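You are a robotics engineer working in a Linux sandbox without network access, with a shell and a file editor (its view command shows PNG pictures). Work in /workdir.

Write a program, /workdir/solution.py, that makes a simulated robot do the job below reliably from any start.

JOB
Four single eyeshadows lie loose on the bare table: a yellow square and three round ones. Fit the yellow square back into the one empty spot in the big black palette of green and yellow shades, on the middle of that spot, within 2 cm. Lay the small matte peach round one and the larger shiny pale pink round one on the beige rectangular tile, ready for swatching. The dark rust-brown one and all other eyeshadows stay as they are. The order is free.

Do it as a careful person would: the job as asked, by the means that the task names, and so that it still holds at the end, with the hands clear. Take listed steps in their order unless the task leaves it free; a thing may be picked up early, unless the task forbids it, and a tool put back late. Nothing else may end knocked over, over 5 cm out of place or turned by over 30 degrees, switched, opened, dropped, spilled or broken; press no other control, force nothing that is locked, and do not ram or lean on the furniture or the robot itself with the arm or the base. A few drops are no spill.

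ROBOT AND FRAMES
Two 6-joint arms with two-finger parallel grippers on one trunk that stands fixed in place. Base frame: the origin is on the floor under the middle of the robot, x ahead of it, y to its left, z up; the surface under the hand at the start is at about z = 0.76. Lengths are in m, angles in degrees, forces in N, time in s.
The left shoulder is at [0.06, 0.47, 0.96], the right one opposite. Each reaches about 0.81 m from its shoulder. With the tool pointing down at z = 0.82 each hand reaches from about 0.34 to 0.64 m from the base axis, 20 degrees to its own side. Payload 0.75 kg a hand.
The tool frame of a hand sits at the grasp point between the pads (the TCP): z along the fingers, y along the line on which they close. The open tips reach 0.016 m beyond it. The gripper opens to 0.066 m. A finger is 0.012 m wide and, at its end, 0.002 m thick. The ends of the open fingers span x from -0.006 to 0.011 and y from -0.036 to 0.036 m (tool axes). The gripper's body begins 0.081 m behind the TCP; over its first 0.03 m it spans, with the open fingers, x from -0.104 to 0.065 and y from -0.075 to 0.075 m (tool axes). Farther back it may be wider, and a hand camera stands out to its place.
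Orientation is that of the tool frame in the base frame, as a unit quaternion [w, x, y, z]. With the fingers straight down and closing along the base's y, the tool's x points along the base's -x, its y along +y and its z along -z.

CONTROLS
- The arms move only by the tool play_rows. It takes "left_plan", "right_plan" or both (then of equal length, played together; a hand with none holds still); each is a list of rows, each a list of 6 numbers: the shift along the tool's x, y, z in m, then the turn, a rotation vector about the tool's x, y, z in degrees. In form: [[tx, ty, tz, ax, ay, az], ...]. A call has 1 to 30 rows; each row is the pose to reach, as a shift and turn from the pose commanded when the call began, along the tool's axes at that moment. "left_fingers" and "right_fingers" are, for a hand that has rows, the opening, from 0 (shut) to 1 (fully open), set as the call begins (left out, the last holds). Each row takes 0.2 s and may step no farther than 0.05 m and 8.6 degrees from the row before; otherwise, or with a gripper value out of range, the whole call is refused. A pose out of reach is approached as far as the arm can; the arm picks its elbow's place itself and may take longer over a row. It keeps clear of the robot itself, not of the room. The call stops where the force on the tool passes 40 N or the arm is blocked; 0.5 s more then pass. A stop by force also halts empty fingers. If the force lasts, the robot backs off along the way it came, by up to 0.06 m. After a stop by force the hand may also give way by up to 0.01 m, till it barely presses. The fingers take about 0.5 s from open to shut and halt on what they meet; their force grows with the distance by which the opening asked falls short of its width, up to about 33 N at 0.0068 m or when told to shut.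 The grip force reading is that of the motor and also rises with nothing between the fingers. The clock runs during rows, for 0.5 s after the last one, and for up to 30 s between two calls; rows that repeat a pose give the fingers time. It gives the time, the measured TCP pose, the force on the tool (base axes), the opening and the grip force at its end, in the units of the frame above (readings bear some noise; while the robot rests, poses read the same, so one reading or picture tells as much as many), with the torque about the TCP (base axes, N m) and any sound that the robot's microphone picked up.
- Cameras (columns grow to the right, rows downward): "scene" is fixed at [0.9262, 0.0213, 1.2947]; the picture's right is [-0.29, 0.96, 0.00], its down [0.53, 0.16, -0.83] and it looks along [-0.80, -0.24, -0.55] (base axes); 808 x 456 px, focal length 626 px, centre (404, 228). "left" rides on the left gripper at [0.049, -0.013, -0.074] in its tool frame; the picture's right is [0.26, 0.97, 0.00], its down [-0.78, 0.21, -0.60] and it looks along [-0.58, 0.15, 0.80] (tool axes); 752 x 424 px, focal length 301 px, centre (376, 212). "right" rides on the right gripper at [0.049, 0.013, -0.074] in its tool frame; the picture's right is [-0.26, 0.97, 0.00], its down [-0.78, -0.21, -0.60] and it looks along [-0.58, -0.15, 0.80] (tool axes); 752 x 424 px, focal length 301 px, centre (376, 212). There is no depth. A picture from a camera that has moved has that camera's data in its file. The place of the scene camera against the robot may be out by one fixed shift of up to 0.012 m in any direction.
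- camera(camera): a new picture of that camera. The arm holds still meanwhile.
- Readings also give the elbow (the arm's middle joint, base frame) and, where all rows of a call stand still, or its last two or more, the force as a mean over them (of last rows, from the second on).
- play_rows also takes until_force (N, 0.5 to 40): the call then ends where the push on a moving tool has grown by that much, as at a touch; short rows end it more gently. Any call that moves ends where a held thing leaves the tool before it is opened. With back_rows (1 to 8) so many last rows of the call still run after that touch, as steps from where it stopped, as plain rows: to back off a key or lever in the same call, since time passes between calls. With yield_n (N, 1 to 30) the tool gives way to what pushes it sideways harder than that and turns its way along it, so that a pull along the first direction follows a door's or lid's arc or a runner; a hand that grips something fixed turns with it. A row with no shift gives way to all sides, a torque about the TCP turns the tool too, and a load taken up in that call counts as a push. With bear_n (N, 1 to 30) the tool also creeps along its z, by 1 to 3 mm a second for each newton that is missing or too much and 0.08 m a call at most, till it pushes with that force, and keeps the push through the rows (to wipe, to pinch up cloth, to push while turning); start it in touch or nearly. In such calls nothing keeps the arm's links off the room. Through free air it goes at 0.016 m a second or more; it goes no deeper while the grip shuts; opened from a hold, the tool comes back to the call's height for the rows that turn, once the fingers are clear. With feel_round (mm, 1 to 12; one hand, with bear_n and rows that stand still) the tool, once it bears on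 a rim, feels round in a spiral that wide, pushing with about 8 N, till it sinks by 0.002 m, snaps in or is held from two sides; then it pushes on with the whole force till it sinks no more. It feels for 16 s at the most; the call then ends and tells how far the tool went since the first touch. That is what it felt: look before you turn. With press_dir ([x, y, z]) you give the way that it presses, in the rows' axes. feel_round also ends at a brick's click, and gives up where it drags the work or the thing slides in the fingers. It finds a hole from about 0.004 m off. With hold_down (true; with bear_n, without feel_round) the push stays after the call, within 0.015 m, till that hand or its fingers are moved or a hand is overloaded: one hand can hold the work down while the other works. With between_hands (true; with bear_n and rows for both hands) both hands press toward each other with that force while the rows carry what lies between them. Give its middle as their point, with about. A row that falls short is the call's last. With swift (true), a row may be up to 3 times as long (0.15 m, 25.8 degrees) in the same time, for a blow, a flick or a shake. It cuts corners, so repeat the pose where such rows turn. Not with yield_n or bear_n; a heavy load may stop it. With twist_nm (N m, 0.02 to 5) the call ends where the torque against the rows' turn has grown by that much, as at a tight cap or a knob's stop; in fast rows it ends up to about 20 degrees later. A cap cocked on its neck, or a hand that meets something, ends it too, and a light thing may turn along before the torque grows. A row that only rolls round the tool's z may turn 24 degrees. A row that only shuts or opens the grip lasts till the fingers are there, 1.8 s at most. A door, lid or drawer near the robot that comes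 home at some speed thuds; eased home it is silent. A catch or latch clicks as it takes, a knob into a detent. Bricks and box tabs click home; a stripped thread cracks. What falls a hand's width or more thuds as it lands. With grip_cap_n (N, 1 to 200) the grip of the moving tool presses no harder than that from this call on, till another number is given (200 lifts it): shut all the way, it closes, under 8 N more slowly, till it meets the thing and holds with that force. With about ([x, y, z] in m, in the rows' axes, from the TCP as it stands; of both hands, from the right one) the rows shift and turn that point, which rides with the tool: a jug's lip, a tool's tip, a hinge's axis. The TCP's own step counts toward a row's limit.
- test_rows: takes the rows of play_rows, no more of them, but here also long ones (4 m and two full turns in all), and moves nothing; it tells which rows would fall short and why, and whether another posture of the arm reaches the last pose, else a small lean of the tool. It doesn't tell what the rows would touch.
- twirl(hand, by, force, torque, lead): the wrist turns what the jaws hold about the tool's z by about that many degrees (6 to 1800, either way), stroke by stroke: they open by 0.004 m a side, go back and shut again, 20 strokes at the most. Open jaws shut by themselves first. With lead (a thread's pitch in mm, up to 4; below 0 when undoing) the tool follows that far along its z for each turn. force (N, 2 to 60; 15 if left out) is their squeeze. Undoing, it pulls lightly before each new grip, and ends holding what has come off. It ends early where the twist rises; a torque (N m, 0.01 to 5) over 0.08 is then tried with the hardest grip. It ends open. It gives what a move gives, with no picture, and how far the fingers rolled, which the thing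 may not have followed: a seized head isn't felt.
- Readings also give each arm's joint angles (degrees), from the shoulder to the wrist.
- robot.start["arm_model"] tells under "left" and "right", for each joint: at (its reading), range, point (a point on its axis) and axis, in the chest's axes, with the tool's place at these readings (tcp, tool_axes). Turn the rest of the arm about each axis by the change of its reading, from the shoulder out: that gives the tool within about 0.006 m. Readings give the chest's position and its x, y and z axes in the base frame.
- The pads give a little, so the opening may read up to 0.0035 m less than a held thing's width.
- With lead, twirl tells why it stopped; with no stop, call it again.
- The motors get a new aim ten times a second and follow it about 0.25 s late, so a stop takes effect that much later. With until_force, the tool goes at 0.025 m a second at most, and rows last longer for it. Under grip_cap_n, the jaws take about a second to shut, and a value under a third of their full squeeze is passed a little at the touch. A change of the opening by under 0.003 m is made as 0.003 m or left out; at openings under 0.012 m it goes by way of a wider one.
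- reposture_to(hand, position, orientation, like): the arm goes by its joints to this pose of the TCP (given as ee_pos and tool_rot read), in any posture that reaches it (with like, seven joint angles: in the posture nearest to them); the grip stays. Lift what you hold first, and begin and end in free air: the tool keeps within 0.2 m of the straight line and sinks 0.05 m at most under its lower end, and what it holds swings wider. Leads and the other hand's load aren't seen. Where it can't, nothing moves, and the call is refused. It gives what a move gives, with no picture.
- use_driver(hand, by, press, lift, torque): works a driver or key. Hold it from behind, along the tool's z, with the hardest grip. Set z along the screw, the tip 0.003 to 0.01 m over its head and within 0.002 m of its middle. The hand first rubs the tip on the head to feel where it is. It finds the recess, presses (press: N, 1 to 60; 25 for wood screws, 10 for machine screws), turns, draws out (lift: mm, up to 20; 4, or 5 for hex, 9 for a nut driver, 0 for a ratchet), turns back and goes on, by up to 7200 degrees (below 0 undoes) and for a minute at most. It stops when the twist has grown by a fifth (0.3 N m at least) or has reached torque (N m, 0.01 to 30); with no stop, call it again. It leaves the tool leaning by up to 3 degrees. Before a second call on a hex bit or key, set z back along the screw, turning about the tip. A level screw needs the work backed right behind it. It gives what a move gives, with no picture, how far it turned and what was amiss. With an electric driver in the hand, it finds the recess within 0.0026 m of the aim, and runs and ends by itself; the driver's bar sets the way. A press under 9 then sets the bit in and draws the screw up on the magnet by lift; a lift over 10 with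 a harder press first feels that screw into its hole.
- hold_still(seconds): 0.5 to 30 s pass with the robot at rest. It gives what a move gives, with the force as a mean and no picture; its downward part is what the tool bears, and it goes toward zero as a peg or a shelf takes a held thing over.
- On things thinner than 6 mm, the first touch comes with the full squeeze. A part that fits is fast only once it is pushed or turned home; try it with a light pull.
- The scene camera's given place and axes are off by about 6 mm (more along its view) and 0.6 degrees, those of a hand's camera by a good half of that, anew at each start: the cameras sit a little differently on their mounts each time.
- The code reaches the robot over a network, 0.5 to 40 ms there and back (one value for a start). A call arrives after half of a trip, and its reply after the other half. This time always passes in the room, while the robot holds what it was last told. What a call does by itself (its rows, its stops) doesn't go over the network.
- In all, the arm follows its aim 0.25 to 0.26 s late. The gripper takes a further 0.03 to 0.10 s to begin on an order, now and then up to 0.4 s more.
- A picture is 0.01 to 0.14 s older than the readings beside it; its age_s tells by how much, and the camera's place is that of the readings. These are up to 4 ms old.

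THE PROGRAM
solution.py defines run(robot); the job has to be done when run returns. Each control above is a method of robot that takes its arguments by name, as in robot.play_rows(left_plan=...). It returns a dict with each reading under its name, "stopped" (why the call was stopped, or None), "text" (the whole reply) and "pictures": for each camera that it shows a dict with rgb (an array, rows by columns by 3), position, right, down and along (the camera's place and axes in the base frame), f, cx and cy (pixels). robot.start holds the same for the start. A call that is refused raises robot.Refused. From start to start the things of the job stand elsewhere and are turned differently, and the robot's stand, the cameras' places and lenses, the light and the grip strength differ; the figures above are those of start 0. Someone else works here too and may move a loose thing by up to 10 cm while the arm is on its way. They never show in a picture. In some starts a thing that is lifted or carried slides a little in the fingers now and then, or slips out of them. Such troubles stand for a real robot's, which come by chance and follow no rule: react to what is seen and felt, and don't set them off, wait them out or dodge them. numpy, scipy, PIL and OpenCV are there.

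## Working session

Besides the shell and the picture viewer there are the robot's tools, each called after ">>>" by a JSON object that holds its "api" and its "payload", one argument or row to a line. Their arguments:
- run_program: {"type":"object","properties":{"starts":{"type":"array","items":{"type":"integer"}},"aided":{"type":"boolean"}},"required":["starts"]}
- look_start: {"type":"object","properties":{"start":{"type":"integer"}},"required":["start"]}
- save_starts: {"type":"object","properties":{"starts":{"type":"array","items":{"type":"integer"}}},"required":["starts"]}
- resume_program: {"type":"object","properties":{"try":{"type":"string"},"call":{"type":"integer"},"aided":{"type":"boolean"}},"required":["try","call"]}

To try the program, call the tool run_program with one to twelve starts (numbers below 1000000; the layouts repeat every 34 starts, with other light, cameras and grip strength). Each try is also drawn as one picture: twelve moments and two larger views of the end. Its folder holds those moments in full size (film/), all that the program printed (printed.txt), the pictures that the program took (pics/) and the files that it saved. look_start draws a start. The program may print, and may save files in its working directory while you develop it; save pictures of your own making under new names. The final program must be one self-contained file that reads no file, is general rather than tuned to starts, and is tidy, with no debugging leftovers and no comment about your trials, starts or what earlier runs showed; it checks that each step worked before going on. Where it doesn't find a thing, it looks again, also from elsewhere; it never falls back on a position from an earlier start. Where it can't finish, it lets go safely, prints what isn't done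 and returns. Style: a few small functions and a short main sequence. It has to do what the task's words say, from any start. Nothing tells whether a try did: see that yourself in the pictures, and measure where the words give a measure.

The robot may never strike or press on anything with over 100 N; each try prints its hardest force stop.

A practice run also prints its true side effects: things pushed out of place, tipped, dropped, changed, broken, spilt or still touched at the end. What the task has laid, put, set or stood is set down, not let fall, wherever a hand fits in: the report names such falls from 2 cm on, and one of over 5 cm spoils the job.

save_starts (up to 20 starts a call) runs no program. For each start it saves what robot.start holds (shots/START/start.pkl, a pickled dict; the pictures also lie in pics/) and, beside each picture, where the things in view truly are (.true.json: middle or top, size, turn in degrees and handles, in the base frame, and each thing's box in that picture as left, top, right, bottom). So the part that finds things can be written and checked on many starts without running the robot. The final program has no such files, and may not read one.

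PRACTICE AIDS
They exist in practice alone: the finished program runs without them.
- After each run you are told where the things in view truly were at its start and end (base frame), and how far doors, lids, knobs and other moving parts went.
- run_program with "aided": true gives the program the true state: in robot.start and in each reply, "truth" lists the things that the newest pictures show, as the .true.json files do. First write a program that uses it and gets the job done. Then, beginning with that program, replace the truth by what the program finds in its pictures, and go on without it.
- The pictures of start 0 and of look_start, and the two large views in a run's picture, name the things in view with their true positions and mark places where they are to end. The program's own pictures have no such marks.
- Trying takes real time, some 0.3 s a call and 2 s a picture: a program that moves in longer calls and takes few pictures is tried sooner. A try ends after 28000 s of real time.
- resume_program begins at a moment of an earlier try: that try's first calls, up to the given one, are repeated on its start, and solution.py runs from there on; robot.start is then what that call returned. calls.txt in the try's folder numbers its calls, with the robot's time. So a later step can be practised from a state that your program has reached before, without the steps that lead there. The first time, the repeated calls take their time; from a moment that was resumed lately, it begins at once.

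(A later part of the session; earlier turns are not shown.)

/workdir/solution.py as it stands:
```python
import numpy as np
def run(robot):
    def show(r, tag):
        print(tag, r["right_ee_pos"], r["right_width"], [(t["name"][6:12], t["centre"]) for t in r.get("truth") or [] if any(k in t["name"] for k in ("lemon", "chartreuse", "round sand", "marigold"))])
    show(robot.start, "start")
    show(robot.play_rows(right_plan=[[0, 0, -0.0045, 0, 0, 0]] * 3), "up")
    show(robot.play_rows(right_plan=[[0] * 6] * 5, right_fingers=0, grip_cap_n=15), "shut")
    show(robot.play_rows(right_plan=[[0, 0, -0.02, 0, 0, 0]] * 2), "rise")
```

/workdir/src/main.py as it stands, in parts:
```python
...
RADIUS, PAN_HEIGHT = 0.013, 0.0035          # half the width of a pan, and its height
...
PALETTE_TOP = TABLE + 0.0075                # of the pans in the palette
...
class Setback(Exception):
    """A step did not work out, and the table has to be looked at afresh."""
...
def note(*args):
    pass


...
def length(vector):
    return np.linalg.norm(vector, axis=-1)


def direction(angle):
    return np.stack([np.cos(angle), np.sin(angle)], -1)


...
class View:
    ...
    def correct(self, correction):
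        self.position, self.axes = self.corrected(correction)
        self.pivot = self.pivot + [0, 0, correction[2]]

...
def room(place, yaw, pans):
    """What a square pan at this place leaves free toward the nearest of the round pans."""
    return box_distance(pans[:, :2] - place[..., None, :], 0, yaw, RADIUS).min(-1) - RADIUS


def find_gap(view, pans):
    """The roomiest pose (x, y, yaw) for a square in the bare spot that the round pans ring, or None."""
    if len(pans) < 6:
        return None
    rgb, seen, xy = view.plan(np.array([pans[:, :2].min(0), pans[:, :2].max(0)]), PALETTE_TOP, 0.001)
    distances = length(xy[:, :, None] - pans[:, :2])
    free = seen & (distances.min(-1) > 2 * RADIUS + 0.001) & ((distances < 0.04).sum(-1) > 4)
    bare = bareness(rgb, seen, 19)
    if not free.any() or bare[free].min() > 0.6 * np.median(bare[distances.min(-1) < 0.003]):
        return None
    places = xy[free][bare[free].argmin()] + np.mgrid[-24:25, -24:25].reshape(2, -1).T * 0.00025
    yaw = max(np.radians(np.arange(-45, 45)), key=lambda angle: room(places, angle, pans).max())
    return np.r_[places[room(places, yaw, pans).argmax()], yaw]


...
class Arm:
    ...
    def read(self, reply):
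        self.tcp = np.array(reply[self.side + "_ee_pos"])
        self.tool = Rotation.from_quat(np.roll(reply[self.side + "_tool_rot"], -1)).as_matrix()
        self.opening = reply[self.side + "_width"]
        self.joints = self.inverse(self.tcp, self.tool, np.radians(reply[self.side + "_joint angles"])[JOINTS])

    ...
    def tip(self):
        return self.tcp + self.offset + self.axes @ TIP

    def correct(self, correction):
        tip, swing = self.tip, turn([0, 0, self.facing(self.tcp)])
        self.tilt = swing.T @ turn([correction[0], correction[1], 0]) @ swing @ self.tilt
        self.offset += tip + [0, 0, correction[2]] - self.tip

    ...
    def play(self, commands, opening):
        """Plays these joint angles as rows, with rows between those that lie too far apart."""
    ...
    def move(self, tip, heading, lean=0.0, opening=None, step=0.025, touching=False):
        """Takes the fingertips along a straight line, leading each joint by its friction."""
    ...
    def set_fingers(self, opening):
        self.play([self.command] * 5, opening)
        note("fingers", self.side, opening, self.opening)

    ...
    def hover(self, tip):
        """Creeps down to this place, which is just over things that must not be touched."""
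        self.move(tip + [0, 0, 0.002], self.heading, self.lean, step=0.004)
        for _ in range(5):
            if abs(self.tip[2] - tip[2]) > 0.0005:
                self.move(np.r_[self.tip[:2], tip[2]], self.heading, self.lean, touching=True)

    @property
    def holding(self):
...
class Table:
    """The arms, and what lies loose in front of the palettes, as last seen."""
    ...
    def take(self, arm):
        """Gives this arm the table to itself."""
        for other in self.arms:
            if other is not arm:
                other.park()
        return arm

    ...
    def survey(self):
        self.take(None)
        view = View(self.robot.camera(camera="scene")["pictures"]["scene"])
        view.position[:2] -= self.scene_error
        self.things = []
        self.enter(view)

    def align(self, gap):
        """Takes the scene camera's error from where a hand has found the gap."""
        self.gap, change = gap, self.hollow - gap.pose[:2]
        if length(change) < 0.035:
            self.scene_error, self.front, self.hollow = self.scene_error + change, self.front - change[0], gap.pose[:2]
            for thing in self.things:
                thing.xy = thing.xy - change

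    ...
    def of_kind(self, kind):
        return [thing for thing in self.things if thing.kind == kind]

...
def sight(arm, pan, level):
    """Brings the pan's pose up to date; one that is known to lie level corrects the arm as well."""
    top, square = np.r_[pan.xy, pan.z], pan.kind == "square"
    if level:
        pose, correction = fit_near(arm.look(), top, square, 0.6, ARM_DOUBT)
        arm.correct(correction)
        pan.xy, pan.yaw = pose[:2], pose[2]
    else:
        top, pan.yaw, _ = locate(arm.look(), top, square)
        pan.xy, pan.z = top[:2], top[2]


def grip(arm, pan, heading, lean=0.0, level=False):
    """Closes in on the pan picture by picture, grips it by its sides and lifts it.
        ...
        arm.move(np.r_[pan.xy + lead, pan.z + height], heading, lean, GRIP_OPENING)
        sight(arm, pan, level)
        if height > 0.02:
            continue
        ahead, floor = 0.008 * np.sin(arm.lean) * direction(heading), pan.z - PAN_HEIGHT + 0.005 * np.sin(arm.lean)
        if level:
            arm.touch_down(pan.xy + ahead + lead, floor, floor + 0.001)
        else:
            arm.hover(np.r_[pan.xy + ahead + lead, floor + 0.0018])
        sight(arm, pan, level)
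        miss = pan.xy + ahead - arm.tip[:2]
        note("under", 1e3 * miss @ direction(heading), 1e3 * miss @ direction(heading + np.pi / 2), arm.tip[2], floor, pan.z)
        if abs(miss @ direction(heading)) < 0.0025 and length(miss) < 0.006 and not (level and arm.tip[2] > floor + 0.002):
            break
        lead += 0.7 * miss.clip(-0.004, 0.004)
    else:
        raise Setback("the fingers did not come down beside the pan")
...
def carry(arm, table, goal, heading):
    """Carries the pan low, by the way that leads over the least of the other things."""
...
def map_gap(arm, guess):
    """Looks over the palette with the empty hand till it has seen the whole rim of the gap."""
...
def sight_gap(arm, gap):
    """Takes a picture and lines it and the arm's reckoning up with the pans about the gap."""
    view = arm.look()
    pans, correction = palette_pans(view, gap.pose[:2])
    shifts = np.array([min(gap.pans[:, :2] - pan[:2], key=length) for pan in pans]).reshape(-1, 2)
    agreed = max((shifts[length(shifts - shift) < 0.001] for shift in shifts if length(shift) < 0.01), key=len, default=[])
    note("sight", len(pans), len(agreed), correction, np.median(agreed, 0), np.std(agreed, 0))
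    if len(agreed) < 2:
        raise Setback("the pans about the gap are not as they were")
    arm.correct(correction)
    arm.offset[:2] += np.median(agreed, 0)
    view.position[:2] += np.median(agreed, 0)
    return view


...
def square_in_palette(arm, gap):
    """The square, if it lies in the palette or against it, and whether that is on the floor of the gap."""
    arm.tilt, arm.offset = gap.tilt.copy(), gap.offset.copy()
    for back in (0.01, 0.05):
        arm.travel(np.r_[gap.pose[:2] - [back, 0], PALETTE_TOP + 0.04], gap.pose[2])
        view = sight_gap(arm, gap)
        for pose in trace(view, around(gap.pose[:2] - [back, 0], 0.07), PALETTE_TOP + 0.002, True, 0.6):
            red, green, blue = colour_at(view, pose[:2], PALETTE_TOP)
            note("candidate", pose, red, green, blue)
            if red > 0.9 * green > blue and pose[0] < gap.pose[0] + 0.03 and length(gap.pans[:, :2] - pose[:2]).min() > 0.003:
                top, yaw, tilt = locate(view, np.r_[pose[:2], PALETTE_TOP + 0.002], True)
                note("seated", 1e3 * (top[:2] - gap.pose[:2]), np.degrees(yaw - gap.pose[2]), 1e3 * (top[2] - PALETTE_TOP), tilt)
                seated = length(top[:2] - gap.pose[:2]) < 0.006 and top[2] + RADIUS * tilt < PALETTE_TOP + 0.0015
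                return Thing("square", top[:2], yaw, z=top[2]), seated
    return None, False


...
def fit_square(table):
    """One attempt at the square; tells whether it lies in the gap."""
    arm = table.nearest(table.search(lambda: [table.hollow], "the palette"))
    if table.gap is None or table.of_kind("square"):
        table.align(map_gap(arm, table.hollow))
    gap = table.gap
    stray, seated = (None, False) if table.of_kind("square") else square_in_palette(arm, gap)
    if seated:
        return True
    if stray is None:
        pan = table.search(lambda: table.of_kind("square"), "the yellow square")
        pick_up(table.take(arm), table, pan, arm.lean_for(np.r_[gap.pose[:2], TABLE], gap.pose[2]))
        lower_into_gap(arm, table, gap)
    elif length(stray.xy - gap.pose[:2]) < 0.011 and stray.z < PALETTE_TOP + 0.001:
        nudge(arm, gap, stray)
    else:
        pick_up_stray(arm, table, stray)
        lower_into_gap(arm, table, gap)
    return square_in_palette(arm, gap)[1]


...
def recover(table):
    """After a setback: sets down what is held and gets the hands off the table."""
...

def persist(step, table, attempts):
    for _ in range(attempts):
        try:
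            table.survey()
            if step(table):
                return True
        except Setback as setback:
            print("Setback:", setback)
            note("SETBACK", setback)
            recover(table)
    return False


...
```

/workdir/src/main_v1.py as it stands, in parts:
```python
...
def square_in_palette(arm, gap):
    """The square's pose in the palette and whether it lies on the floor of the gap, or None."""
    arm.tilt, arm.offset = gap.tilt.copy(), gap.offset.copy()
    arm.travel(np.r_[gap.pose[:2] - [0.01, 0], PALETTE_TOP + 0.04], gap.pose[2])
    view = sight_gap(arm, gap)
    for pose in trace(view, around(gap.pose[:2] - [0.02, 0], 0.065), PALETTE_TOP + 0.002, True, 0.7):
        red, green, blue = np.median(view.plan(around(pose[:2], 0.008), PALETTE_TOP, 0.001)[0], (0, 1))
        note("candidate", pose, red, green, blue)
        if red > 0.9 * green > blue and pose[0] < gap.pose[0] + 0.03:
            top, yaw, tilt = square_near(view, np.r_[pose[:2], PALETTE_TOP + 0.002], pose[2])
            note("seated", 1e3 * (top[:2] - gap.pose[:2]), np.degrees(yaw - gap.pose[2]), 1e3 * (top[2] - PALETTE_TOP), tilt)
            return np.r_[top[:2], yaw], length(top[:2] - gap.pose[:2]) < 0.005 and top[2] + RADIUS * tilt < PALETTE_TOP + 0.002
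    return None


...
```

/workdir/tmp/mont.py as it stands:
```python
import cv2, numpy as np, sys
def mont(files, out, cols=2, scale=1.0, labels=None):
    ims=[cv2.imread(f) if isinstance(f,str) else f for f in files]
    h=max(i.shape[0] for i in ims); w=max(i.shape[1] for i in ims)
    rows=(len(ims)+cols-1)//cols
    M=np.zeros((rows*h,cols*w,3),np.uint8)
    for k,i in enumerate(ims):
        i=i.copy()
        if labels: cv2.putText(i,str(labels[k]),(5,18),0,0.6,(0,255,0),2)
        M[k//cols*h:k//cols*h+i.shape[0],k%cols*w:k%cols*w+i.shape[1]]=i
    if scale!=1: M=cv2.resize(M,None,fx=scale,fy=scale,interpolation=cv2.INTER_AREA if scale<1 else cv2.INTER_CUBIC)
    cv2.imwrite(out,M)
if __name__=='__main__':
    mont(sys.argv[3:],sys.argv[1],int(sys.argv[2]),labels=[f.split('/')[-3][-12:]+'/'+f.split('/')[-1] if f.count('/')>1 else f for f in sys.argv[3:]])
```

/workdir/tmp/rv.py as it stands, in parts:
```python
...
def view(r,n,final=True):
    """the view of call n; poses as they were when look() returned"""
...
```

```bash
cd /workdir; cp src/main.py src/main_v2.py; python - <<'E'
import re
s=open('src/main.py').read()
def rep(a,b):
    global s
    assert s.count(a)==1,(s.count(a),a)
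    s=s.replace(a,b)
rep('''                self.move(np.r_[self.tip[:2], tip[2]], self.heading, self.lean, touching=True)
''','''                self.move(np.r_[self.tip[:2], tip[2]], self.heading, self.lean, touching=True)
        self.play([self.joints + self.sag], None)
''')
rep('''arm.hover(np.r_[pan.xy + ahead + lead, floor + 0.0018])''','''arm.hover(np.r_[pan.xy + ahead + lead, floor + 0.0024])''')
rep('''    if len(agreed) < 2:
        raise Setback("the pans about the gap are not as they were")
    arm.correct(correction)
    arm.offset[:2] += np.median(agreed, 0)
    view.position[:2] += np.median(agreed, 0)
    return view
''','''    arm.correct(correction)
    if len(agreed) > 1:
        arm.offset[:2] += np.median(agreed, 0)
        view.position[:2] += np.median(agreed, 0)
    elif arm.holding:
        raise Setback("the pans about the gap are not as they were")
    return view
''')
rep('''                seated = length(top[:2] - gap.pose[:2]) < 0.006 and top[2] + RADIUS * tilt < PALETTE_TOP + 0.0015
''','''                proud, clear = top[2] + RADIUS * tilt - PALETTE_TOP, room(top[:2], yaw, gap.pans) > -0.001
                seated = length(top[:2] - gap.pose[:2]) < 0.008 and proud < 0.0015 * clear
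''')
rep('''    if table.gap is None or table.of_kind("square"):
        table.align(map_gap(arm, table.hollow))
    gap = table.gap
    stray, seated = (None, False) if table.of_kind("square") else square_in_palette(arm, gap)
''','''    loose = any(pan.xy[0] < table.front - 0.025 for pan in table.of_kind("square"))
    if loose or table.gap is None:
        table.align(map_gap(arm, table.hollow))
    gap = table.gap
    stray, seated = (None, False) if loose else square_in_palette(arm, gap)
''')
rep(s[s.index('def persist('):],'''def persist(step, table, attempts=7):
    """Repeats a step, each time with a fresh look at the table, till it finds its work done."""
    for _ in range(attempts):
        try:
            table.survey()
            if step(table):
                return True
        except (Setback, table.robot.Refused) as setback:
            print("Setback:", setback)
            note("SETBACK", setback)
            recover(table)
    return False


def run(robot):
    table = Table(robot)
    steps = {"fitting the square into the palette": fit_square, "laying the round ones on the tile": lay_round}
    for _ in range(2):                      # the second pass checks that the work still holds
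        undone = [name for name, step in steps.items() if not persist(step, table)]
    with suppress(Setback, robot.Refused):
        table.take(None)
    print("Not done: " + " and ".join(undone) if undone else "Done.")
''')
open('src/main.py','w').write(s)
E
cat > src/inject.py <<'E'

# ======== test harness: lets go of the pan at an awkward place, to exercise the re-grip
_rng = np.random.default_rng()
_left = {"square": 5}
_lower = lower_into_gap
def lower_into_gap(arm, table, gap):
    if _left["square"]:
        _left["square"] -= 1
        arm.tilt, arm.offset = gap.tilt.copy(), gap.offset.copy()
        off = [[-_rng.uniform(0.035, 0.07), _rng.uniform(-0.012, 0.012)], [-_rng.uniform(0.012, 0.035), _rng.uniform(-0.012, 0.012)]][_left["square"] % 2] if _left["square"] > 1 else _rng.uniform(0.004, 0.01) * direction(_rng.uniform(0, 6.28))
        carry(arm, table, gap.pose[:2] + off, gap.pose[2] + _rng.uniform(-0.3, 0.3) * (1 if _left["square"] > 1 else 0.3))
        arm.set_fingers(0.04); note("INJECT square", np.array(off))
        raise Setback("injected")
    _lower(arm, table, gap)
_persist = persist
def persist(step, table): return _persist(step, table) if step is fit_square else True
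E
cat src/main.py src/debug.py src/inject.py > solution.py
```

```text
(no output)
```

>>> {"api": "run_program", "payload": {
  "starts": [2,8,19],
  "aided": true
}}

```text
start 2: the program ran to its end; ended at 165 s after 117 calls; force stops 0; side effects: none; picture: runs/012_start2/film.png
truly, at the start (base frame, m): square light lemon matte eyeshadow middle [0.389, -0.237, 0.762], turned -97.0 degrees; gap among the yellow eyeshadows top [0.531, -0.3, 0.764], turned -90.0 degrees; round peach matte eyeshadow middle [0.283, -0.09, 0.762], turned -30.0 degrees; swatch tile middle [0.378, -0.051, 0.763], turned 174.0 degrees; round salmon metallic eyeshadow middle [0.274, -0.293, 0.762], turned -104.0 degrees; round dusty rust matte eyeshadow middle [0.31, -0.21, 0.762], turned -90.0 degrees; round scarlet matte eyeshadow middle [0.521, -0.024, 0.779], turned -90.0 degrees; square brick satin eyeshadow middle [0.521, -0.05, 0.776], turned -91.0 degrees; round olive shimmer eyeshadow middle [0.504, -0.403, 0.766], turned -90.0 degrees; round olive satin eyeshadow middle [0.507, -0.377, 0.766], turned -90.0 degrees; square fern green matte eyeshadow middle [0.503, -0.35, 0.766], turned -90.0 degrees; round apricot matte eyeshadow middle [0.527, 0.005, 0.782], turned -90.0 degrees; round apricot satin eyeshadow middle [0.523, 0.034, 0.785], turned -90.0 degrees; round jade satin eyeshadow middle [0.513, -0.323, 0.766], turned -90.0 degrees; round mustard satin eyeshadow middle [0.503, -0.299, 0.766], turned -90.0 degrees; square dusty raspberry satin eyeshadow middle [0.524, 0.07, 0.788], turned -90.0 degrees
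truly, at the end (base frame, m): square light lemon matte eyeshadow middle [0.53, -0.294, 0.766], turned -83.0 degrees; gap among the yellow eyeshadows top [0.531, -0.3, 0.764], turned -90.0 degrees; round peach matte eyeshadow middle [0.283, -0.09, 0.762], turned -30.0 degrees; swatch tile middle [0.378, -0.051, 0.763], turned 174.0 degrees; round salmon metallic eyeshadow middle [0.274, -0.293, 0.762], turned -104.0 degrees; release button of the pan lifter middle [0.515, -0.65, 0.88], slid to -0.0 (shut 0.0, open 0.01); magnetic pan lifter middle [0.515, -0.65, 0.822], turned -90.0 degrees; lifter stand middle [0.515, -0.65, 0.782], turned -90.0 degrees; face cloth middle [0.327, -0.827, 0.763], its own corners [[0.224, -0.72, 0.763], [0.219, -0.924, 0.763], [0.424, -0.93, 0.763], [0.429, -0.727, 0.764]], 100% lying open; nine-pan palette middle [0.535, -0.555, 0.765], turned 180.0 degrees; shader brush middle [0.525, -0.802, 0.784], turned 0.0 degrees; kitchen scale middle [0.59, 0.535, 0.769], turned -90.0 degrees; round olive shimmer eyeshadow middle [0.504, -0.403, 0.766], turned -90.0 degrees; nine-pan palette spine middle [0.595, -0.555, 0.761], turned to -0.0 degrees (shut 0.0, open 90.0); brush rest middle [0.525, -0.815, 0.773], turned -90.0 degrees; blending brush middle [0.525, -0.828, 0.784], turned 0.0 degrees
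truly, parts that move: release button of the pan lifter slides from 0 (shut) to 10 (open) mm: -0 at the start, -0 to -0 on the way, -0 at the end; nine-pan palette spine turns from 0 (shut) to 90 (open) degrees: -0 at the start, -0 to -0 on the way, -0 at the end
Setback: the pan is not where it was
Setback: injected
Setback: injected
Setback: injected
Setback: injected
Done.

start 8: the program ran to its end; ended at 276 s after 178 calls; force stops 0; side effects: none; picture: runs/012_start8/film.png
truly, at the start (base frame, m): square light lemon matte eyeshadow middle [0.335, -0.287, 0.762], turned -129.0 degrees; gap among the yellow eyeshadows top [0.531, -0.3, 0.764], turned -90.0 degrees; round peach matte eyeshadow middle [0.439, -0.039, 0.762], turned -144.0 degrees; swatch tile middle [0.389, -0.217, 0.763], turned 101.0 degrees; round salmon metallic eyeshadow middle [0.315, -0.157, 0.762], turned -160.0 degrees; round dusty rust matte eyeshadow middle [0.31, -0.21, 0.762], turned -90.0 degrees; round scarlet matte eyeshadow middle [0.521, -0.023, 0.779], turned -90.0 degrees; square brick satin eyeshadow middle [0.521, -0.05, 0.776], turned -91.0 degrees; round apricot matte eyeshadow middle [0.527, 0.005, 0.782], turned -90.0 degrees; round apricot satin eyeshadow middle [0.523, 0.034, 0.785], turned -90.0 degrees; square dusty raspberry satin eyeshadow middle [0.524, 0.07, 0.788], turned -90.0 degrees; square rosewood shimmer eyeshadow middle [0.549, -0.025, 0.779], turned -91.0 degrees; round brick satin eyeshadow middle [0.547, -0.052, 0.776], turned -90.0 degrees; square apricot matte eyeshadow middle [0.557, 0.001, 0.782], turned -91.0 degrees; round deep watermelon pink matte eyeshadow middle [0.557, 0.036, 0.785], turned -90.0 degrees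; round burgundy metallic eyeshadow middle [0.551, 0.07, 0.788], turned -90.0 degrees
truly, at the end (base frame, m): square light lemon matte eyeshadow middle [0.506, -0.296, 0.769], turned -174.0 degrees; gap among the yellow eyeshadows top [0.533, -0.299, 0.764], turned -90.0 degrees; round peach matte eyeshadow middle [0.439, -0.039, 0.762], turned -144.0 degrees; swatch tile middle [0.389, -0.217, 0.763], turned 101.0 degrees; round salmon metallic eyeshadow middle [0.315, -0.157, 0.762], turned -160.0 degrees; release button of the pan lifter middle [0.515, -0.65, 0.88], slid to -0.0 (shut 0.0, open 0.01); recipe board middle [0.32, 0.53, 0.761], turned -90.0 degrees; magnetic pan lifter middle [0.515, -0.65, 0.822], turned -90.0 degrees; rubber stamp middle [0.415, 0.48, 0.799], turned -90.0 degrees; lifter stand middle [0.515, -0.65, 0.782], turned -90.0 degrees; face cloth middle [0.327, -0.827, 0.763], its own corners [[0.224, -0.72, 0.763], [0.219, -0.924, 0.763], [0.424, -0.93, 0.763], [0.43, -0.727, 0.764]], 100% lying open; nine-pan palette middle [0.535, -0.555, 0.765], turned -180.0 degrees; shader brush middle [0.525, -0.802, 0.784], turned 0.0 degrees; kitchen scale middle [0.59, 0.535, 0.769], turned -90.0 degrees; brush rest middle [0.525, -0.815, 0.773], turned -90.0 degrees; round olive shimmer eyeshadow middle [0.505, -0.402, 0.766], turned -91.0 degrees
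truly, parts that move: release button of the pan lifter slides from 0 (shut) to 10 (open) mm: -0 at the start, -0 to -0 on the way, -0 at the end; nine-pan palette spine turns from 0 (shut) to 90 (open) degrees: -0 at the start, -0 to -0 on the way, -0 at the end
Setback: injected
Setback: injected
Setback: the pan is not where it was
Setback: the pan is not where it was
Setback: the pan is not where it was
Setback: the pan is not where it was
Setback: the pan is not where it was
Setback: the pan is not where it was
Setback: the pan is not where it was
Setback: the yellow square was not found
Setback: the pan is not where it was
Setback: the pan is not where it was
Setback: the yellow square was not found
Setback: the pan was not gripped
Not done: fitting the square into the palette

start 19: the program ran to its end; ended at 367 s after 297 calls; force stops 1, the hardest at 40 N; side effects: none; picture: runs/012_start19/film.png
truly, at the start (base frame, m): square light lemon matte eyeshadow middle [0.404, -0.248, 0.762], turned 163.0 degrees; gap among the yellow eyeshadows top [0.531, -0.3, 0.764], turned -90.0 degrees; round peach matte eyeshadow middle [0.3, 0.038, 0.762], turned 146.0 degrees; swatch tile middle [0.311, -0.093, 0.763], turned 61.0 degrees; round salmon metallic eyeshadow middle [0.405, -0.383, 0.762], turned -175.0 degrees; round dusty rust matte eyeshadow middle [0.31, -0.21, 0.762], turned -90.0 degrees; round scarlet matte eyeshadow middle [0.521, -0.024, 0.779], turned -90.0 degrees; square brick satin eyeshadow middle [0.521, -0.05, 0.776], turned -91.0 degrees; round apricot matte eyeshadow middle [0.527, 0.005, 0.782], turned -90.0 degrees; round apricot satin eyeshadow middle [0.523, 0.034, 0.785], turned -90.0 degrees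; square dusty raspberry satin eyeshadow middle [0.524, 0.07, 0.788], turned -90.0 degrees; square rosewood shimmer eyeshadow middle [0.549, -0.025, 0.779], turned -91.0 degrees; round brick satin eyeshadow middle [0.547, -0.052, 0.776], turned -90.0 degrees; square apricot matte eyeshadow middle [0.557, 0.001, 0.782], turned -91.0 degrees; round deep watermelon pink matte eyeshadow middle [0.557, 0.035, 0.785], turned -90.0 degrees; round burgundy metallic eyeshadow middle [0.551, 0.07, 0.788], turned -90.0 degrees
truly, at the end (base frame, m): square light lemon matte eyeshadow middle [0.436, -0.297, 0.762], turned 112.0 degrees; gap among the yellow eyeshadows top [0.536, -0.298, 0.764], turned -90.0 degrees; round peach matte eyeshadow middle [0.3, 0.038, 0.762], turned 146.0 degrees; swatch tile middle [0.311, -0.093, 0.763], turned 61.0 degrees; round salmon metallic eyeshadow middle [0.405, -0.383, 0.762], turned -175.0 degrees; release button of the pan lifter middle [0.515, -0.65, 0.88], slid to -0.0 (shut 0.0, open 0.01); recipe board middle [0.32, 0.53, 0.761], turned -90.0 degrees; rubber stamp middle [0.415, 0.48, 0.799], turned -90.0 degrees; magnetic pan lifter middle [0.515, -0.65, 0.822], turned -90.0 degrees; lifter stand middle [0.515, -0.65, 0.782], turned -90.0 degrees; kitchen scale tare button middle [0.504, 0.48, 0.779], slid to -0.0 (shut 0.0, open 0.002); face cloth middle [0.327, -0.827, 0.763], its own corners [[0.224, -0.72, 0.763], [0.219, -0.924, 0.763], [0.424, -0.93, 0.763], [0.429, -0.727, 0.764]], 100% lying open; nine-pan palette middle [0.535, -0.555, 0.765], turned 180.0 degrees; shader brush middle [0.525, -0.802, 0.784], turned 0.0 degrees; kitchen scale middle [0.59, 0.535, 0.769], turned -90.0 degrees; nine-pan palette spine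 middle [0.595, -0.555, 0.761], turned to -0.0 degrees (shut 0.0, open 90.0)
truly, parts that move: nine-pan palette spine turns from 0 (shut) to 90 (open) degrees: -0 at the start, -0 to -0 on the way, -0 at the end; kitchen scale tare button slides from 0 (shut) to 2 (open) mm: -0 at the start, -0 to -0 on the way, -0 at the end; release button of the pan lifter slides from 0 (shut) to 10 (open) mm: -0 at the start, -0 to -0 on the way, -0 at the end
Setback: injected
Setback: injected
Setback: stopped in row 2 (right hand): the force on the tool passed its limit at 40 N (the readings are from after the stop); the commanded pose is now the measured one
Setback: the pan is not where it was
Setback: the pan was not gripped
Setback: the pan was not gripped
Setback: the pan was not gripped
Setback: the pan was not gripped
Setback: injected
Setback: injected
Setback: injected
Setback: the pans about the gap are not as they were
Setback: no empty spot was found in the palette
Setback: no empty spot was found in the palette
Not done: fitting the square into the palette
```

```bash
cd /workdir; for s in 8 19; do echo == $s; grep -E "SETBACK|INJECT|seated|under|truth  lemon|STOP|fingers" runs/012_start$s/log.txt | grep -v injected | cut -c1-110 | awk '{ if ($1=="truth") {t=$0} else { if (t!="") print t; t=""; print } }' | head -75; done
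```

```text
== 8
           truth  lemon matte [0.335, -0.287, 0.762] -129.0
 15   21.9 under 2.4038 -0.1074 0.7607 0.7600 0.7635
           truth  lemon matte [0.338, -0.29, 0.762] -130.0
 16   24.7 fingers right 0 0.0250 F [5.2, -1.3, 15.7]
           truth  lemon matte [0.467, -0.294, 0.768] 179.0
 19   30.8 fingers right 0.0400 0.0400 F [-6.3, -2.7, 4.0]
 19   30.8 INJECT square [-0.063   0.0017]
 26   41.6 seated [-63.0523   2.1839] 88.9309 0.9188 0.0301
 35   49.2 under 1.5765 0.7599 0.7688 0.7662 0.7696
 36   52.0 fingers right 0 0.0250 F [6.3, 2.7, 0.0]
           truth  lemon matte [0.504, -0.298, 0.769] -176.0
 39   56.7 fingers right 0.0400 0.0400 F [6.4, 1.6, 0.7]
 39   56.7 INJECT square [-0.0323 -0.0032]
 46   67.4 SETBACK the pan is not where it was
 53   78.7 SETBACK the pan is not where it was
 68  101.3 SETBACK the pan is not where it was
 74  112.1 SETBACK the pan is not where it was
 81  123.5 SETBACK the pan is not where it was
 88  135.1 SETBACK the pan is not where it was
 95  146.6 SETBACK the pan is not where it was
115  179.4 SETBACK the yellow square was not found
121  190.1 SETBACK the pan is not where it was
136  212.8 SETBACK the pan is not where it was
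155  245.0 SETBACK the yellow square was not found
161  255.8 seated [-27.3684 -54.1304] 89.6299 -1.0572 0.0176
           truth  lemon matte [0.506, -0.296, 0.769] -174.0
174  267.1 under -0.7787 2.7312 0.7660 0.7626 0.7662
175  270.6 fingers right 0 0.0000 F [0.2, -0.7, -3.5]
176  271.5 SETBACK the pan was not gripped
== 19
           truth  lemon matte [0.404, -0.248, 0.762] 163.0
 15   22.4 under 1.7126 -1.1533 0.7601 0.7600 0.7635
           truth  lemon matte [0.403, -0.248, 0.762] 163.0
 16   25.6 fingers right 0 0.0252 F [3.6, 2.7, 12.8]
           truth  lemon matte [0.462, -0.294, 0.762] 102.0
 19   31.8 fingers right 0.0400 0.0400 F [-3.2, -0.3, 3.6]
 19   31.8 INJECT square [-0.0696  0.004 ]
 34   49.2 under 0.5842 1.2632 0.7598 0.7600 0.7635
 35   52.1 fingers right 0 0.0252 F [-10.4, -3.8, 7.9]
           truth  lemon matte [0.504, -0.298, 0.769] 101.0
 38   56.1 fingers right 0.0400 0.0400 F [-13.2, -5.9, 2.1]
 38   56.1 INJECT square [-0.0286  0.0004]
 45   66.8 seated [-23.8946 -55.9587] -0.2285 -0.9247 0.0145
 53   74.2 STOP stopped in row 2 (right hand): the force on the tool passed its limit at 40 N (the readings ar
 53   74.2 SETBACK stopped in row 2 (right hand): the force on the tool passed its limit at 40 N (the readings
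 58   83.2 seated [26.6355  1.5868] 18.3472 1.4286 0.1509
 61   86.7 SETBACK the pan is not where it was
 66   95.8 seated [29.035   2.0504] 26.9003 0.6940 0.1723
 75  105.4 under 1.2768 1.6840 0.7711 0.7686 0.7730
 76  109.0 fingers right 0 0.0000 F [-2.8, -2.5, -2.0]
 77  110.0 SETBACK the pan was not gripped
 82  119.0 seated [28.5556  2.2149] 23.5731 1.3480 0.1899
 95  132.4 under 3.2950 0.6164 0.7661 0.7625 0.7644
           truth  lemon matte [0.505, -0.297, 0.769] 101.0
105  141.0 under -11.0438 -7.9275 0.7661 0.7589 0.7644
115  149.6 under -1.7287 1.2316 0.7671 0.7623 0.7657
116  153.2 fingers right 0 0.0000 F [-2.0, -0.8, -1.1]
117  154.1 SETBACK the pan was not gripped
122  163.2 seated [-25.3261  -2.7293] 10.8027 2.2774 0.0131
           truth  lemon matte [0.504, -0.298, 0.769] 101.0
133  172.3 under 5.4284 1.7031 0.7680 0.7659 0.7694
140  177.6 under -7.6501 -2.3141 0.7691 0.7661 0.7694
150  185.5 under -1.7302 0.8365 0.7710 0.7659 0.7693
151  189.3 fingers right 0 0.0000 F [6.0, 2.7, -1.1]
152  190.2 SETBACK the pan was not gripped
157  199.1 seated [24.3095 -1.2895] -2.1047 -0.7873 0.1769
           truth  lemon matte [0.506, -0.297, 0.769] 100.0
170  210.3 under -7.6002 0.1225 0.7680 0.7621 0.7642
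           truth  lemon matte [0.508, -0.297, 0.769] 99.0
180  219.0 under 0.3466 -1.2705 0.7669 0.7602 0.7649
181  222.5 fingers right 0 0.0000 F [-3.9, -1.4, 0.5]
182  223.4 SETBACK the pan was not gripped
187  232.4 seated [-22.9592  -2.009 ] 8.4451 2.3121 0.0066
198  241.6 under 0.4506 -0.4204 0.7678 0.7659 0.7695
           truth  lemon matte [0.508, -0.296, 0.77] 99.0
199  244.4 fingers right 0 0.0252 F [-6.5, -4.1, 0.4]
           truth  lemon matte [0.49, -0.286, 0.773] 105.0
202  248.1 fingers right 0.0400 0.0400 F [15.5, 6.7, -5.5]
202  248.1 INJECT square [-0.0416  0.0081]
207  257.1 seated [-40.5998   7.5455] 14.9767 6.1362 0.0173
220  268.8 under 2.1239 4.1444 0.7714 0.7698 0.7731
           truth  lemon matte [0.492, -0.29, 0.774] 105.0
221  271.6 fingers right 0 0.0252 F [-7.4, -2.4, 0.3]
           truth  lemon matte [0.526, -0.299, 0.769] 92.0
224  275.3 fingers right 0.0400 0.0400 F [-8.1, -2.5, 2.8]
224  275.3 INJECT square [-0.0063 -0.003 ]
229  284.2 seated [-4.3841 -3.2087] 1.6754 2.0833 0.0162
238  291.4 under -0.2804 0.2976 0.7685 0.7657 0.7694
239  294.1 fingers right 0 0.0252 F [0.8, -0.7, 0.0]
           truth  lemon matte [0.533, -0.305, 0.769] 93.0
242  297.7 fingers right 0.0400 0.0400 F [-1.8, -1.7, 2.9]
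242  297.7 INJECT square [-0.0001 -0.0084]
247  306.6 seated [ 3.6372 -9.0285] 2.1467 1.7905 0.0111
256  313.5 under -0.9991 0.0376 0.7678 0.7655 0.7691
           truth  lemon matte [0.534, -0.305, 0.769] 93.0
257  316.3 fingers right 0 0.0250 F [-0.7, -2.1, 0.8]
           truth  lemon matte [0.529, -0.295, 0.784] 90.0
260  318.2 SETBACK the pans about the gap are not as they were
           truth  lemon matte [0.436, -0.297, 0.762] 112.0
266  326.0 fingers right 0.0330 0.0330 F [-9.6, -5.7, 7.1]
282  344.4 SETBACK no empty spot was found in the palette
296  362.5 SETBACK no empty spot was found in the palette
```

```bash
cd /workdir; grep -E "^ (4[3-6]) " runs/012_start8/log.txt | cut -c1-170;  grep -E "^ (4[3-5]|58) " runs/012_start19/log.txt | cut -c1-170; python tmp/rv.py 012_start8 44 46 012_start19 43 45 58 281
```

```text
 43   65.5 move right [ 0.5242 -0.2938  0.8075] [-1.  0.] err [-3.081  -1.5921 -0.1435] w 0.0659 F [-17.5, -7.8, 0.9]
 44   65.5 look right view [-1.4031 -1.2308 -1.5708]
 44   65.5 trace [0.9572 0.9233 0.9016 0.9009 0.8684]
 44   65.5 trace [0.95   0.9188 0.9034 0.9004 0.873 ]
 44   65.5 sight 11 11 [ 0.0004  0.0012 -0.0004] [0.0004 0.0003] [0.0001 0.    ]
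 44   65.5 trace [0.9272 0.851  0.7492 0.6597 0.6578]
 44   65.5 candidate [ 0.5077 -0.2963  0.0698] 251.5 226.6875 117.9375
 44   65.5 candidate [ 0.5047 -0.3458  0.    ] 137.46875 208.21875 139.85938
 44   65.5 candidate [ 0.5052 -0.2708  0.0698] 194.1875 195.3125 45.90332
 44   65.5 candidate [ 0.5882 -0.2908  0.    ] 226.65625 201.08594 73.78516
 44   65.5 candidate [ 0.5597 -0.2998  0.4189] 254.96973 193.01172 21.0
 44   65.5 candidate [ 0.5052 -0.3213  0.    ] 96.18457 173.11133 146.28125
 44   65.5 candidate [ 0.5942 -0.3178  0.    ] 178.80957 227.89844 148.92188
 44   65.5 candidate [ 0.5142 -0.3208  0.1396] 97.96875 180.0 152.56738
 44   65.5 candidate [ 0.5852 -0.2673  1.5359] 216.8125 202.38281 110.96875
 44   65.5 candidate [ 0.5427 -0.3218  1.4661] 102.13379 216.03125 192.59375
 44   65.5 candidate [ 0.5657 -0.3228  0.0698] 163.52344 243.80273 203.5
 45   67.4 move right [ 0.4842 -0.2938  0.8075] [-1.  0.] err [-1.0458  0.7567  0.0732] w 0.0659 F [18.4, 5.6, -4.2]
 46   67.4 look right view [-1.3992 -1.2308 -1.5872]
 46   67.4 trace [0.9141 0.892  0.8714 0.8642 0.8616]
 46   67.4 trace [0.9131 0.885  0.8652 0.8572 0.8553]
 46   67.4 sight 12 10 [ 0.0001  0.0031 -0.0001] [0.0013 0.0003] [0.0002 0.0001]
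 46   67.4 trace [0.8917 0.687  0.6078 0.6028 0.6001]
 46   67.4 candidate [ 0.5077 -0.2963  0.0698] 255.0 251.05566 136.1289
 46   67.4 candidate [ 0.5047 -0.2708  0.    ] 254.85352 254.98828 122.03418
 46   67.4 candidate [ 0.5042 -0.3463  1.5359] 38.061523 47.210938 22.722656
 46   67.4 candidate [ 0.4692 -0.2243  0.    ] 50.59375 44.15625 37.125
 46   67.4 trace [0.5917 0.5304 0.503  0.4966 0.4532]
 46   67.4 fit [ 0.4692 -0.2243  0.7695] [] [0. 0. 0.]
 46   67.4 SETBACK the pan is not where it was
 43   64.9 look right view [-1.8546 -2.4615  0.9045]
 43   64.9 trace [0.9528 0.9229 0.9019 0.887  0.8841]
 43   64.9 trace [0.9563 0.9231 0.904  0.8892 0.8855]
 43   64.9 sight 11 11 [-0.0001 -0.0004  0.0001] [ 0.0002 -0.0005] [0. 0.]
 43   64.9 trace [0.9156 0.8701 0.6992 0.6979 0.6863]
 43   64.9 candidate [ 0.5085 -0.295   0.2793] 238.55469 217.01172 109.41992
 43   64.9 candidate [ 0.509  -0.345   0.0698] 131.27832 201.5 131.0625
 43   64.9 candidate [ 0.595  -0.313   1.5359] 170.75 220.4541 139.99023
 43   64.9 candidate [ 0.583 -0.262  0.   ] 203.50977 191.9209 102.5
 43   64.9 candidate [ 0.5045 -0.2705  0.1396] 180.34277 181.8125 35.89258
 43   64.9 candidate [ 0.561  -0.296   0.4887] 249.38477 182.76172 17.914062
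 43   64.9 candidate [ 0.5885 -0.2855  0.0698] 209.69531 188.36719 66.921875
 43   64.9 candidate [ 0.517  -0.319   0.2793] 92.10742 173.04883 142.16992
 43   64.9 candidate [ 0.568  -0.319   0.0698] 151.82422 231.7539 186.83594
 43   64.9 candidate [ 0.542  -0.319   0.1396] 94.640625 202.78516 175.59375
 44   66.8 move right [ 0.485  -0.2915  0.8075] [3. 0.] err [ 0.3721  0.7401 -3.1778] w 0.0660 F [16.2, 6.6, -6.0]
 45   66.8 look right view [-1.8532 -2.4615  0.8293]
 45   66.8 trace [0.9108 0.9083 0.8873 0.8559 0.8448]
 45   66.8 trace [0.9062 0.8939 0.8869 0.8732 0.8421]
 45   66.8 sight 11 9 [-0.002   0.0003 -0.0002] [ 0.0007 -0.0027] [0.0002 0.0002]
 45   66.8 trace [0.8998 0.6729 0.6161 0.609  0.5904]
 45   66.8 candidate [ 0.5085 -0.296   0.2094] 240.34766 222.39844 116.24805
 45   66.8 candidate [ 0.504  -0.271   0.1396] 241.0 249.2461 103.74609
 45   66.8 candidate [ 0.5185 -0.3195  0.1396] 101.6875 188.90625 160.37012
 45   66.8 candidate [ 0.5085 -0.3465  0.    ] 29.6875 27.82129 15.71875
 45   66.8 trace [0.6089 0.5554 0.5421 0.4233 0.3884]
 45   66.8 fit [ 0.5085 -0.3465  0.7695] [[ 0.5112 -0.3474  0.0484]] [ 0.0011 -0.0144  0.0029]
 45   66.8 seated [-23.8946 -55.9587] -0.2285 -0.9247 0.0145
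 58   83.2 look right view [-1.8503 -2.4615  1.1556]
 58   83.2 trace [0.9864 0.9591 0.9334 0.9287 0.9121]
 58   83.2 trace [0.9863 0.9635 0.9415 0.9357 0.9149]
 58   83.2 sight 11 2 [0.0004 0.0014 0.0004] [ 0.001  -0.0015] [0.0002 0.0001]
 58   83.2 trace [0.9556 0.8533 0.7072 0.6623 0.6337]
 58   83.2 candidate [ 0.51   -0.296   0.2793] 211.62793 192.90625 97.086914
 58   83.2 candidate [ 0.509 -0.347  0.   ] 117.15625 181.29199 118.13672
 58   83.2 candidate [ 0.505  -0.271   0.2094] 158.73438 160.98926 31.564453
 58   83.2 candidate [ 0.5895 -0.2835  0.    ] 178.73828 160.95703 55.84375
 58   83.2 candidate [ 0.595  -0.309   1.5359] 150.27344 193.84375 122.50781
 58   83.2 candidate [ 0.5455 -0.3185  0.0698] 83.8125 182.96875 158.81934
 58   83.2 candidate [ 0.563  -0.289   0.2793] 219.5918 160.75 13.302734
 58   83.2 trace [0.6623 0.6172 0.6163 0.5776 0.5495]
 58   83.2 fit [ 0.563  -0.289   0.7695] [[ 0.5617 -0.29    0.3726]] [-0.1127 -0.1003  0.0006]
 58   83.2 seated [26.6355  1.5868] 18.3472 1.4286 0.1509Traceback (most recent call last):
  File "/workdir/tmp/rv.py", line 32, in <module>
    else: ims.append(show(view(r,int(x)))); lab.append(f'{r} {x}')
                          ~~~~^^^^^^^^^^
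  File "/workdir/tmp/rv.py", line 16, in view
    e=next(e for e in L if e[0]=='camera' and e[1]==n); cam=e[2]['camera']
StopIteration
```

```bash
cd /workdir; grep -E "^(26[0-9]|27[0-9]|28[0-2]) " runs/012_start19/log.txt | grep -E "gap|sight|survey" | cut -c1-170; python tmp/rv.py 012_start19 247 260 272 274
```

```text
260  318.2 sight 6 1 [-0.0015 -0.0002  0.0007] [-0.004  -0.0014] [0. 0.]
260  318.2 SETBACK the pans about the gap are not as they were
270  331.2 survey view 0.4930 [ 0.535  -0.2915] [round(0.3035,0.0415,9,0.58) tile(0.3144,-0.0893,150,1.00) round(0.3110,-0.2075,-1,0.34) square(0.4367,-0.2951,22,0.54) ro
272  335.6 gap None <12> [ 0.0032  0.004  -0.0005]
274  337.4 gap None <10> [-0.0015 -0.0045 -0.    ]
276  339.2 gap None <10> [-0.0037  0.006  -0.0006]
278  341.0 gap None <10> [0.0069 0.0037 0.0006]
280  342.6 gap None <13> [-0.0011 -0.0084 -0.0003]
282  344.4 gap None <14> [ 0.0021  0.0036 -0.0001]
```

View /workdir/tmp/a.png

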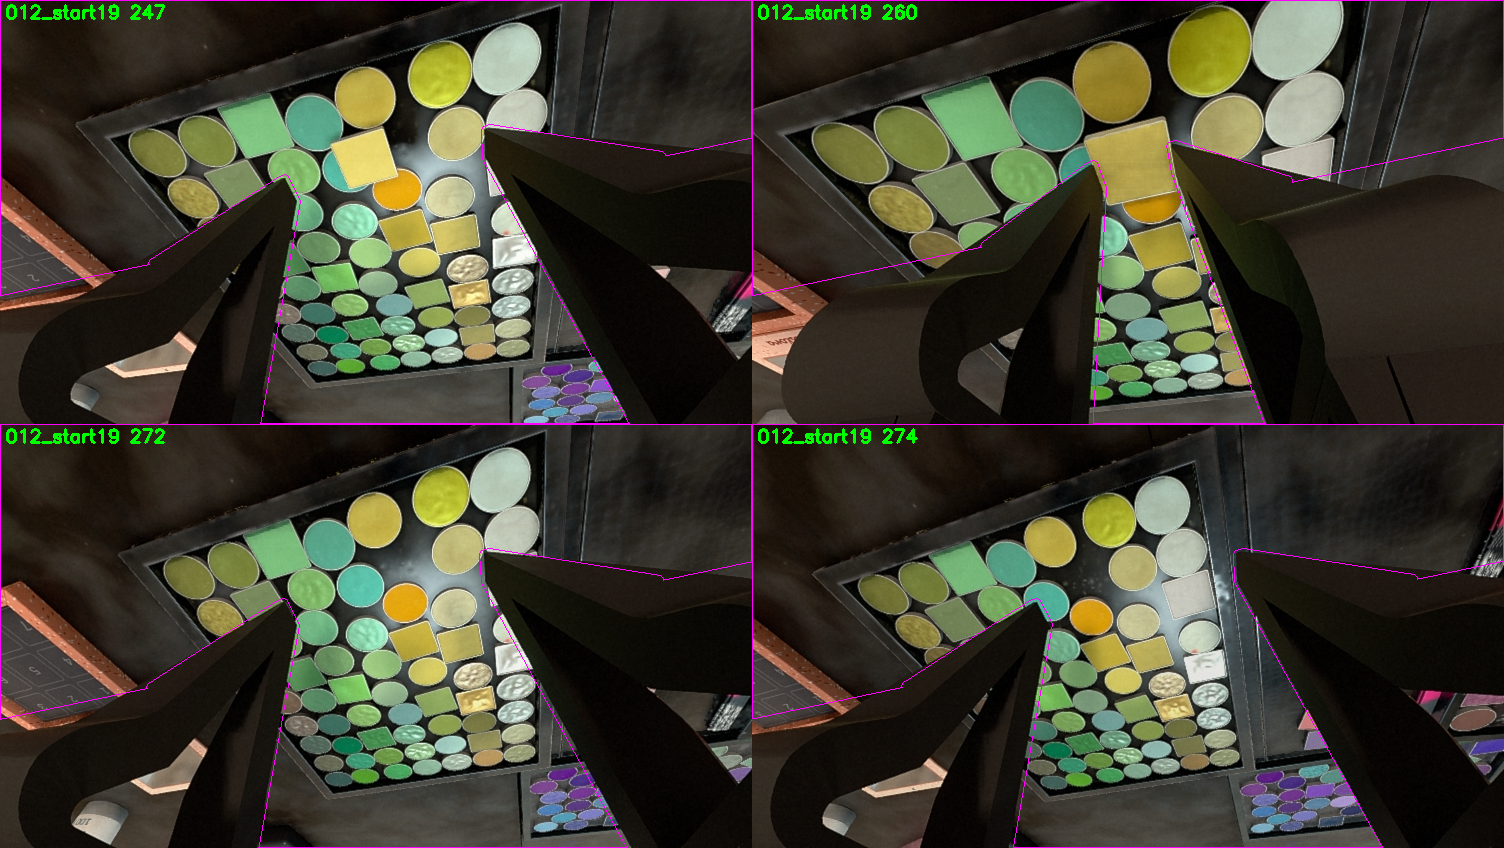

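```bash
cd /workdir; python - <<'E'
s=open('src/main.py').read()
def rep(a,b):
    global s
    assert s.count(a)==1,(s.count(a),a)
    s=s.replace(a,b)
rep("PALETTE_TOP + 0.002, True, 0.6):","PALETTE_TOP + 0.002, True, 0.78):")
rep("if red > 0.9 * green > blue and pose[0] < gap.pose[0] + 0.03 and length(gap.pans[:, :2] - pose[:2]).min() > 0.003:","if red > 0.9 * green > blue and pose[0] < gap.pose[0] + 0.03:")
rep("(distances.min(-1) > 2 * RADIUS + 0.001)","(distances.min(-1) > 2 * RADIUS - 0.003)")
open('src/main.py','w').write(s)
E
cat > src/inject.py <<'E'

# ======== test harness: lets go of the pan at an awkward place, to exercise the re-grip
_rng = np.random.default_rng()
_left = {"square": 2}
_lower = lower_into_gap
def lower_into_gap(arm, table, gap):
    if _left["square"]:
        _left["square"] -= 1
        arm.tilt, arm.offset = gap.tilt.copy(), gap.offset.copy()
        off = [-_rng.uniform(0.02, 0.035), _rng.uniform(-0.006, 0.002)] if _left["square"] else [-0.066, 0]
        carry(arm, table, gap.pose[:2] + off, gap.pose[2] + _rng.uniform(-0.3, 0.3))
        arm.set_fingers(0.04); note("INJECT square", np.array(off))
        raise Setback("injected")
    g = copy(gap); off = _rng.uniform(0.003, 0.0045) * direction(_rng.uniform(0, 6.28)); g.pose = gap.pose + [*off, 0]; note("INJECT low", off)
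    _lower(arm, table, g)
_persist = persist
def persist(step, table): return _persist(step, table) if step is fit_square else True
E
cat src/main.py src/debug.py src/inject.py > solution.py
cat > tmp/sum2.py <<'E'
import sys,glob
keys=sys.argv[2].split(',') if len(sys.argv)>2 else ['SETBACK','INJECT','seated','under','STOP']
for d in sorted(glob.glob(f'/workdir/runs/{sys.argv[1]}_start*'),key=lambda d:int(d.split('start')[-1])):
    print('==',d.split('/')[-1]); pend={}
    for l in open(d+'/log.txt').read().splitlines():
        if l.strip().startswith('truth'): pend[l.split('[')[0]]=l.strip()
        elif any(' '+k in l for k in keys) and 'injected' not in l:
            if pend: print('      ',' | '.join(v[6:] for v in pend.values())); pend={}
            print(l[:110])
    if pend: print('      ',' | '.join(v[6:] for v in pend.values()))
E
```

```text
(no output)
```

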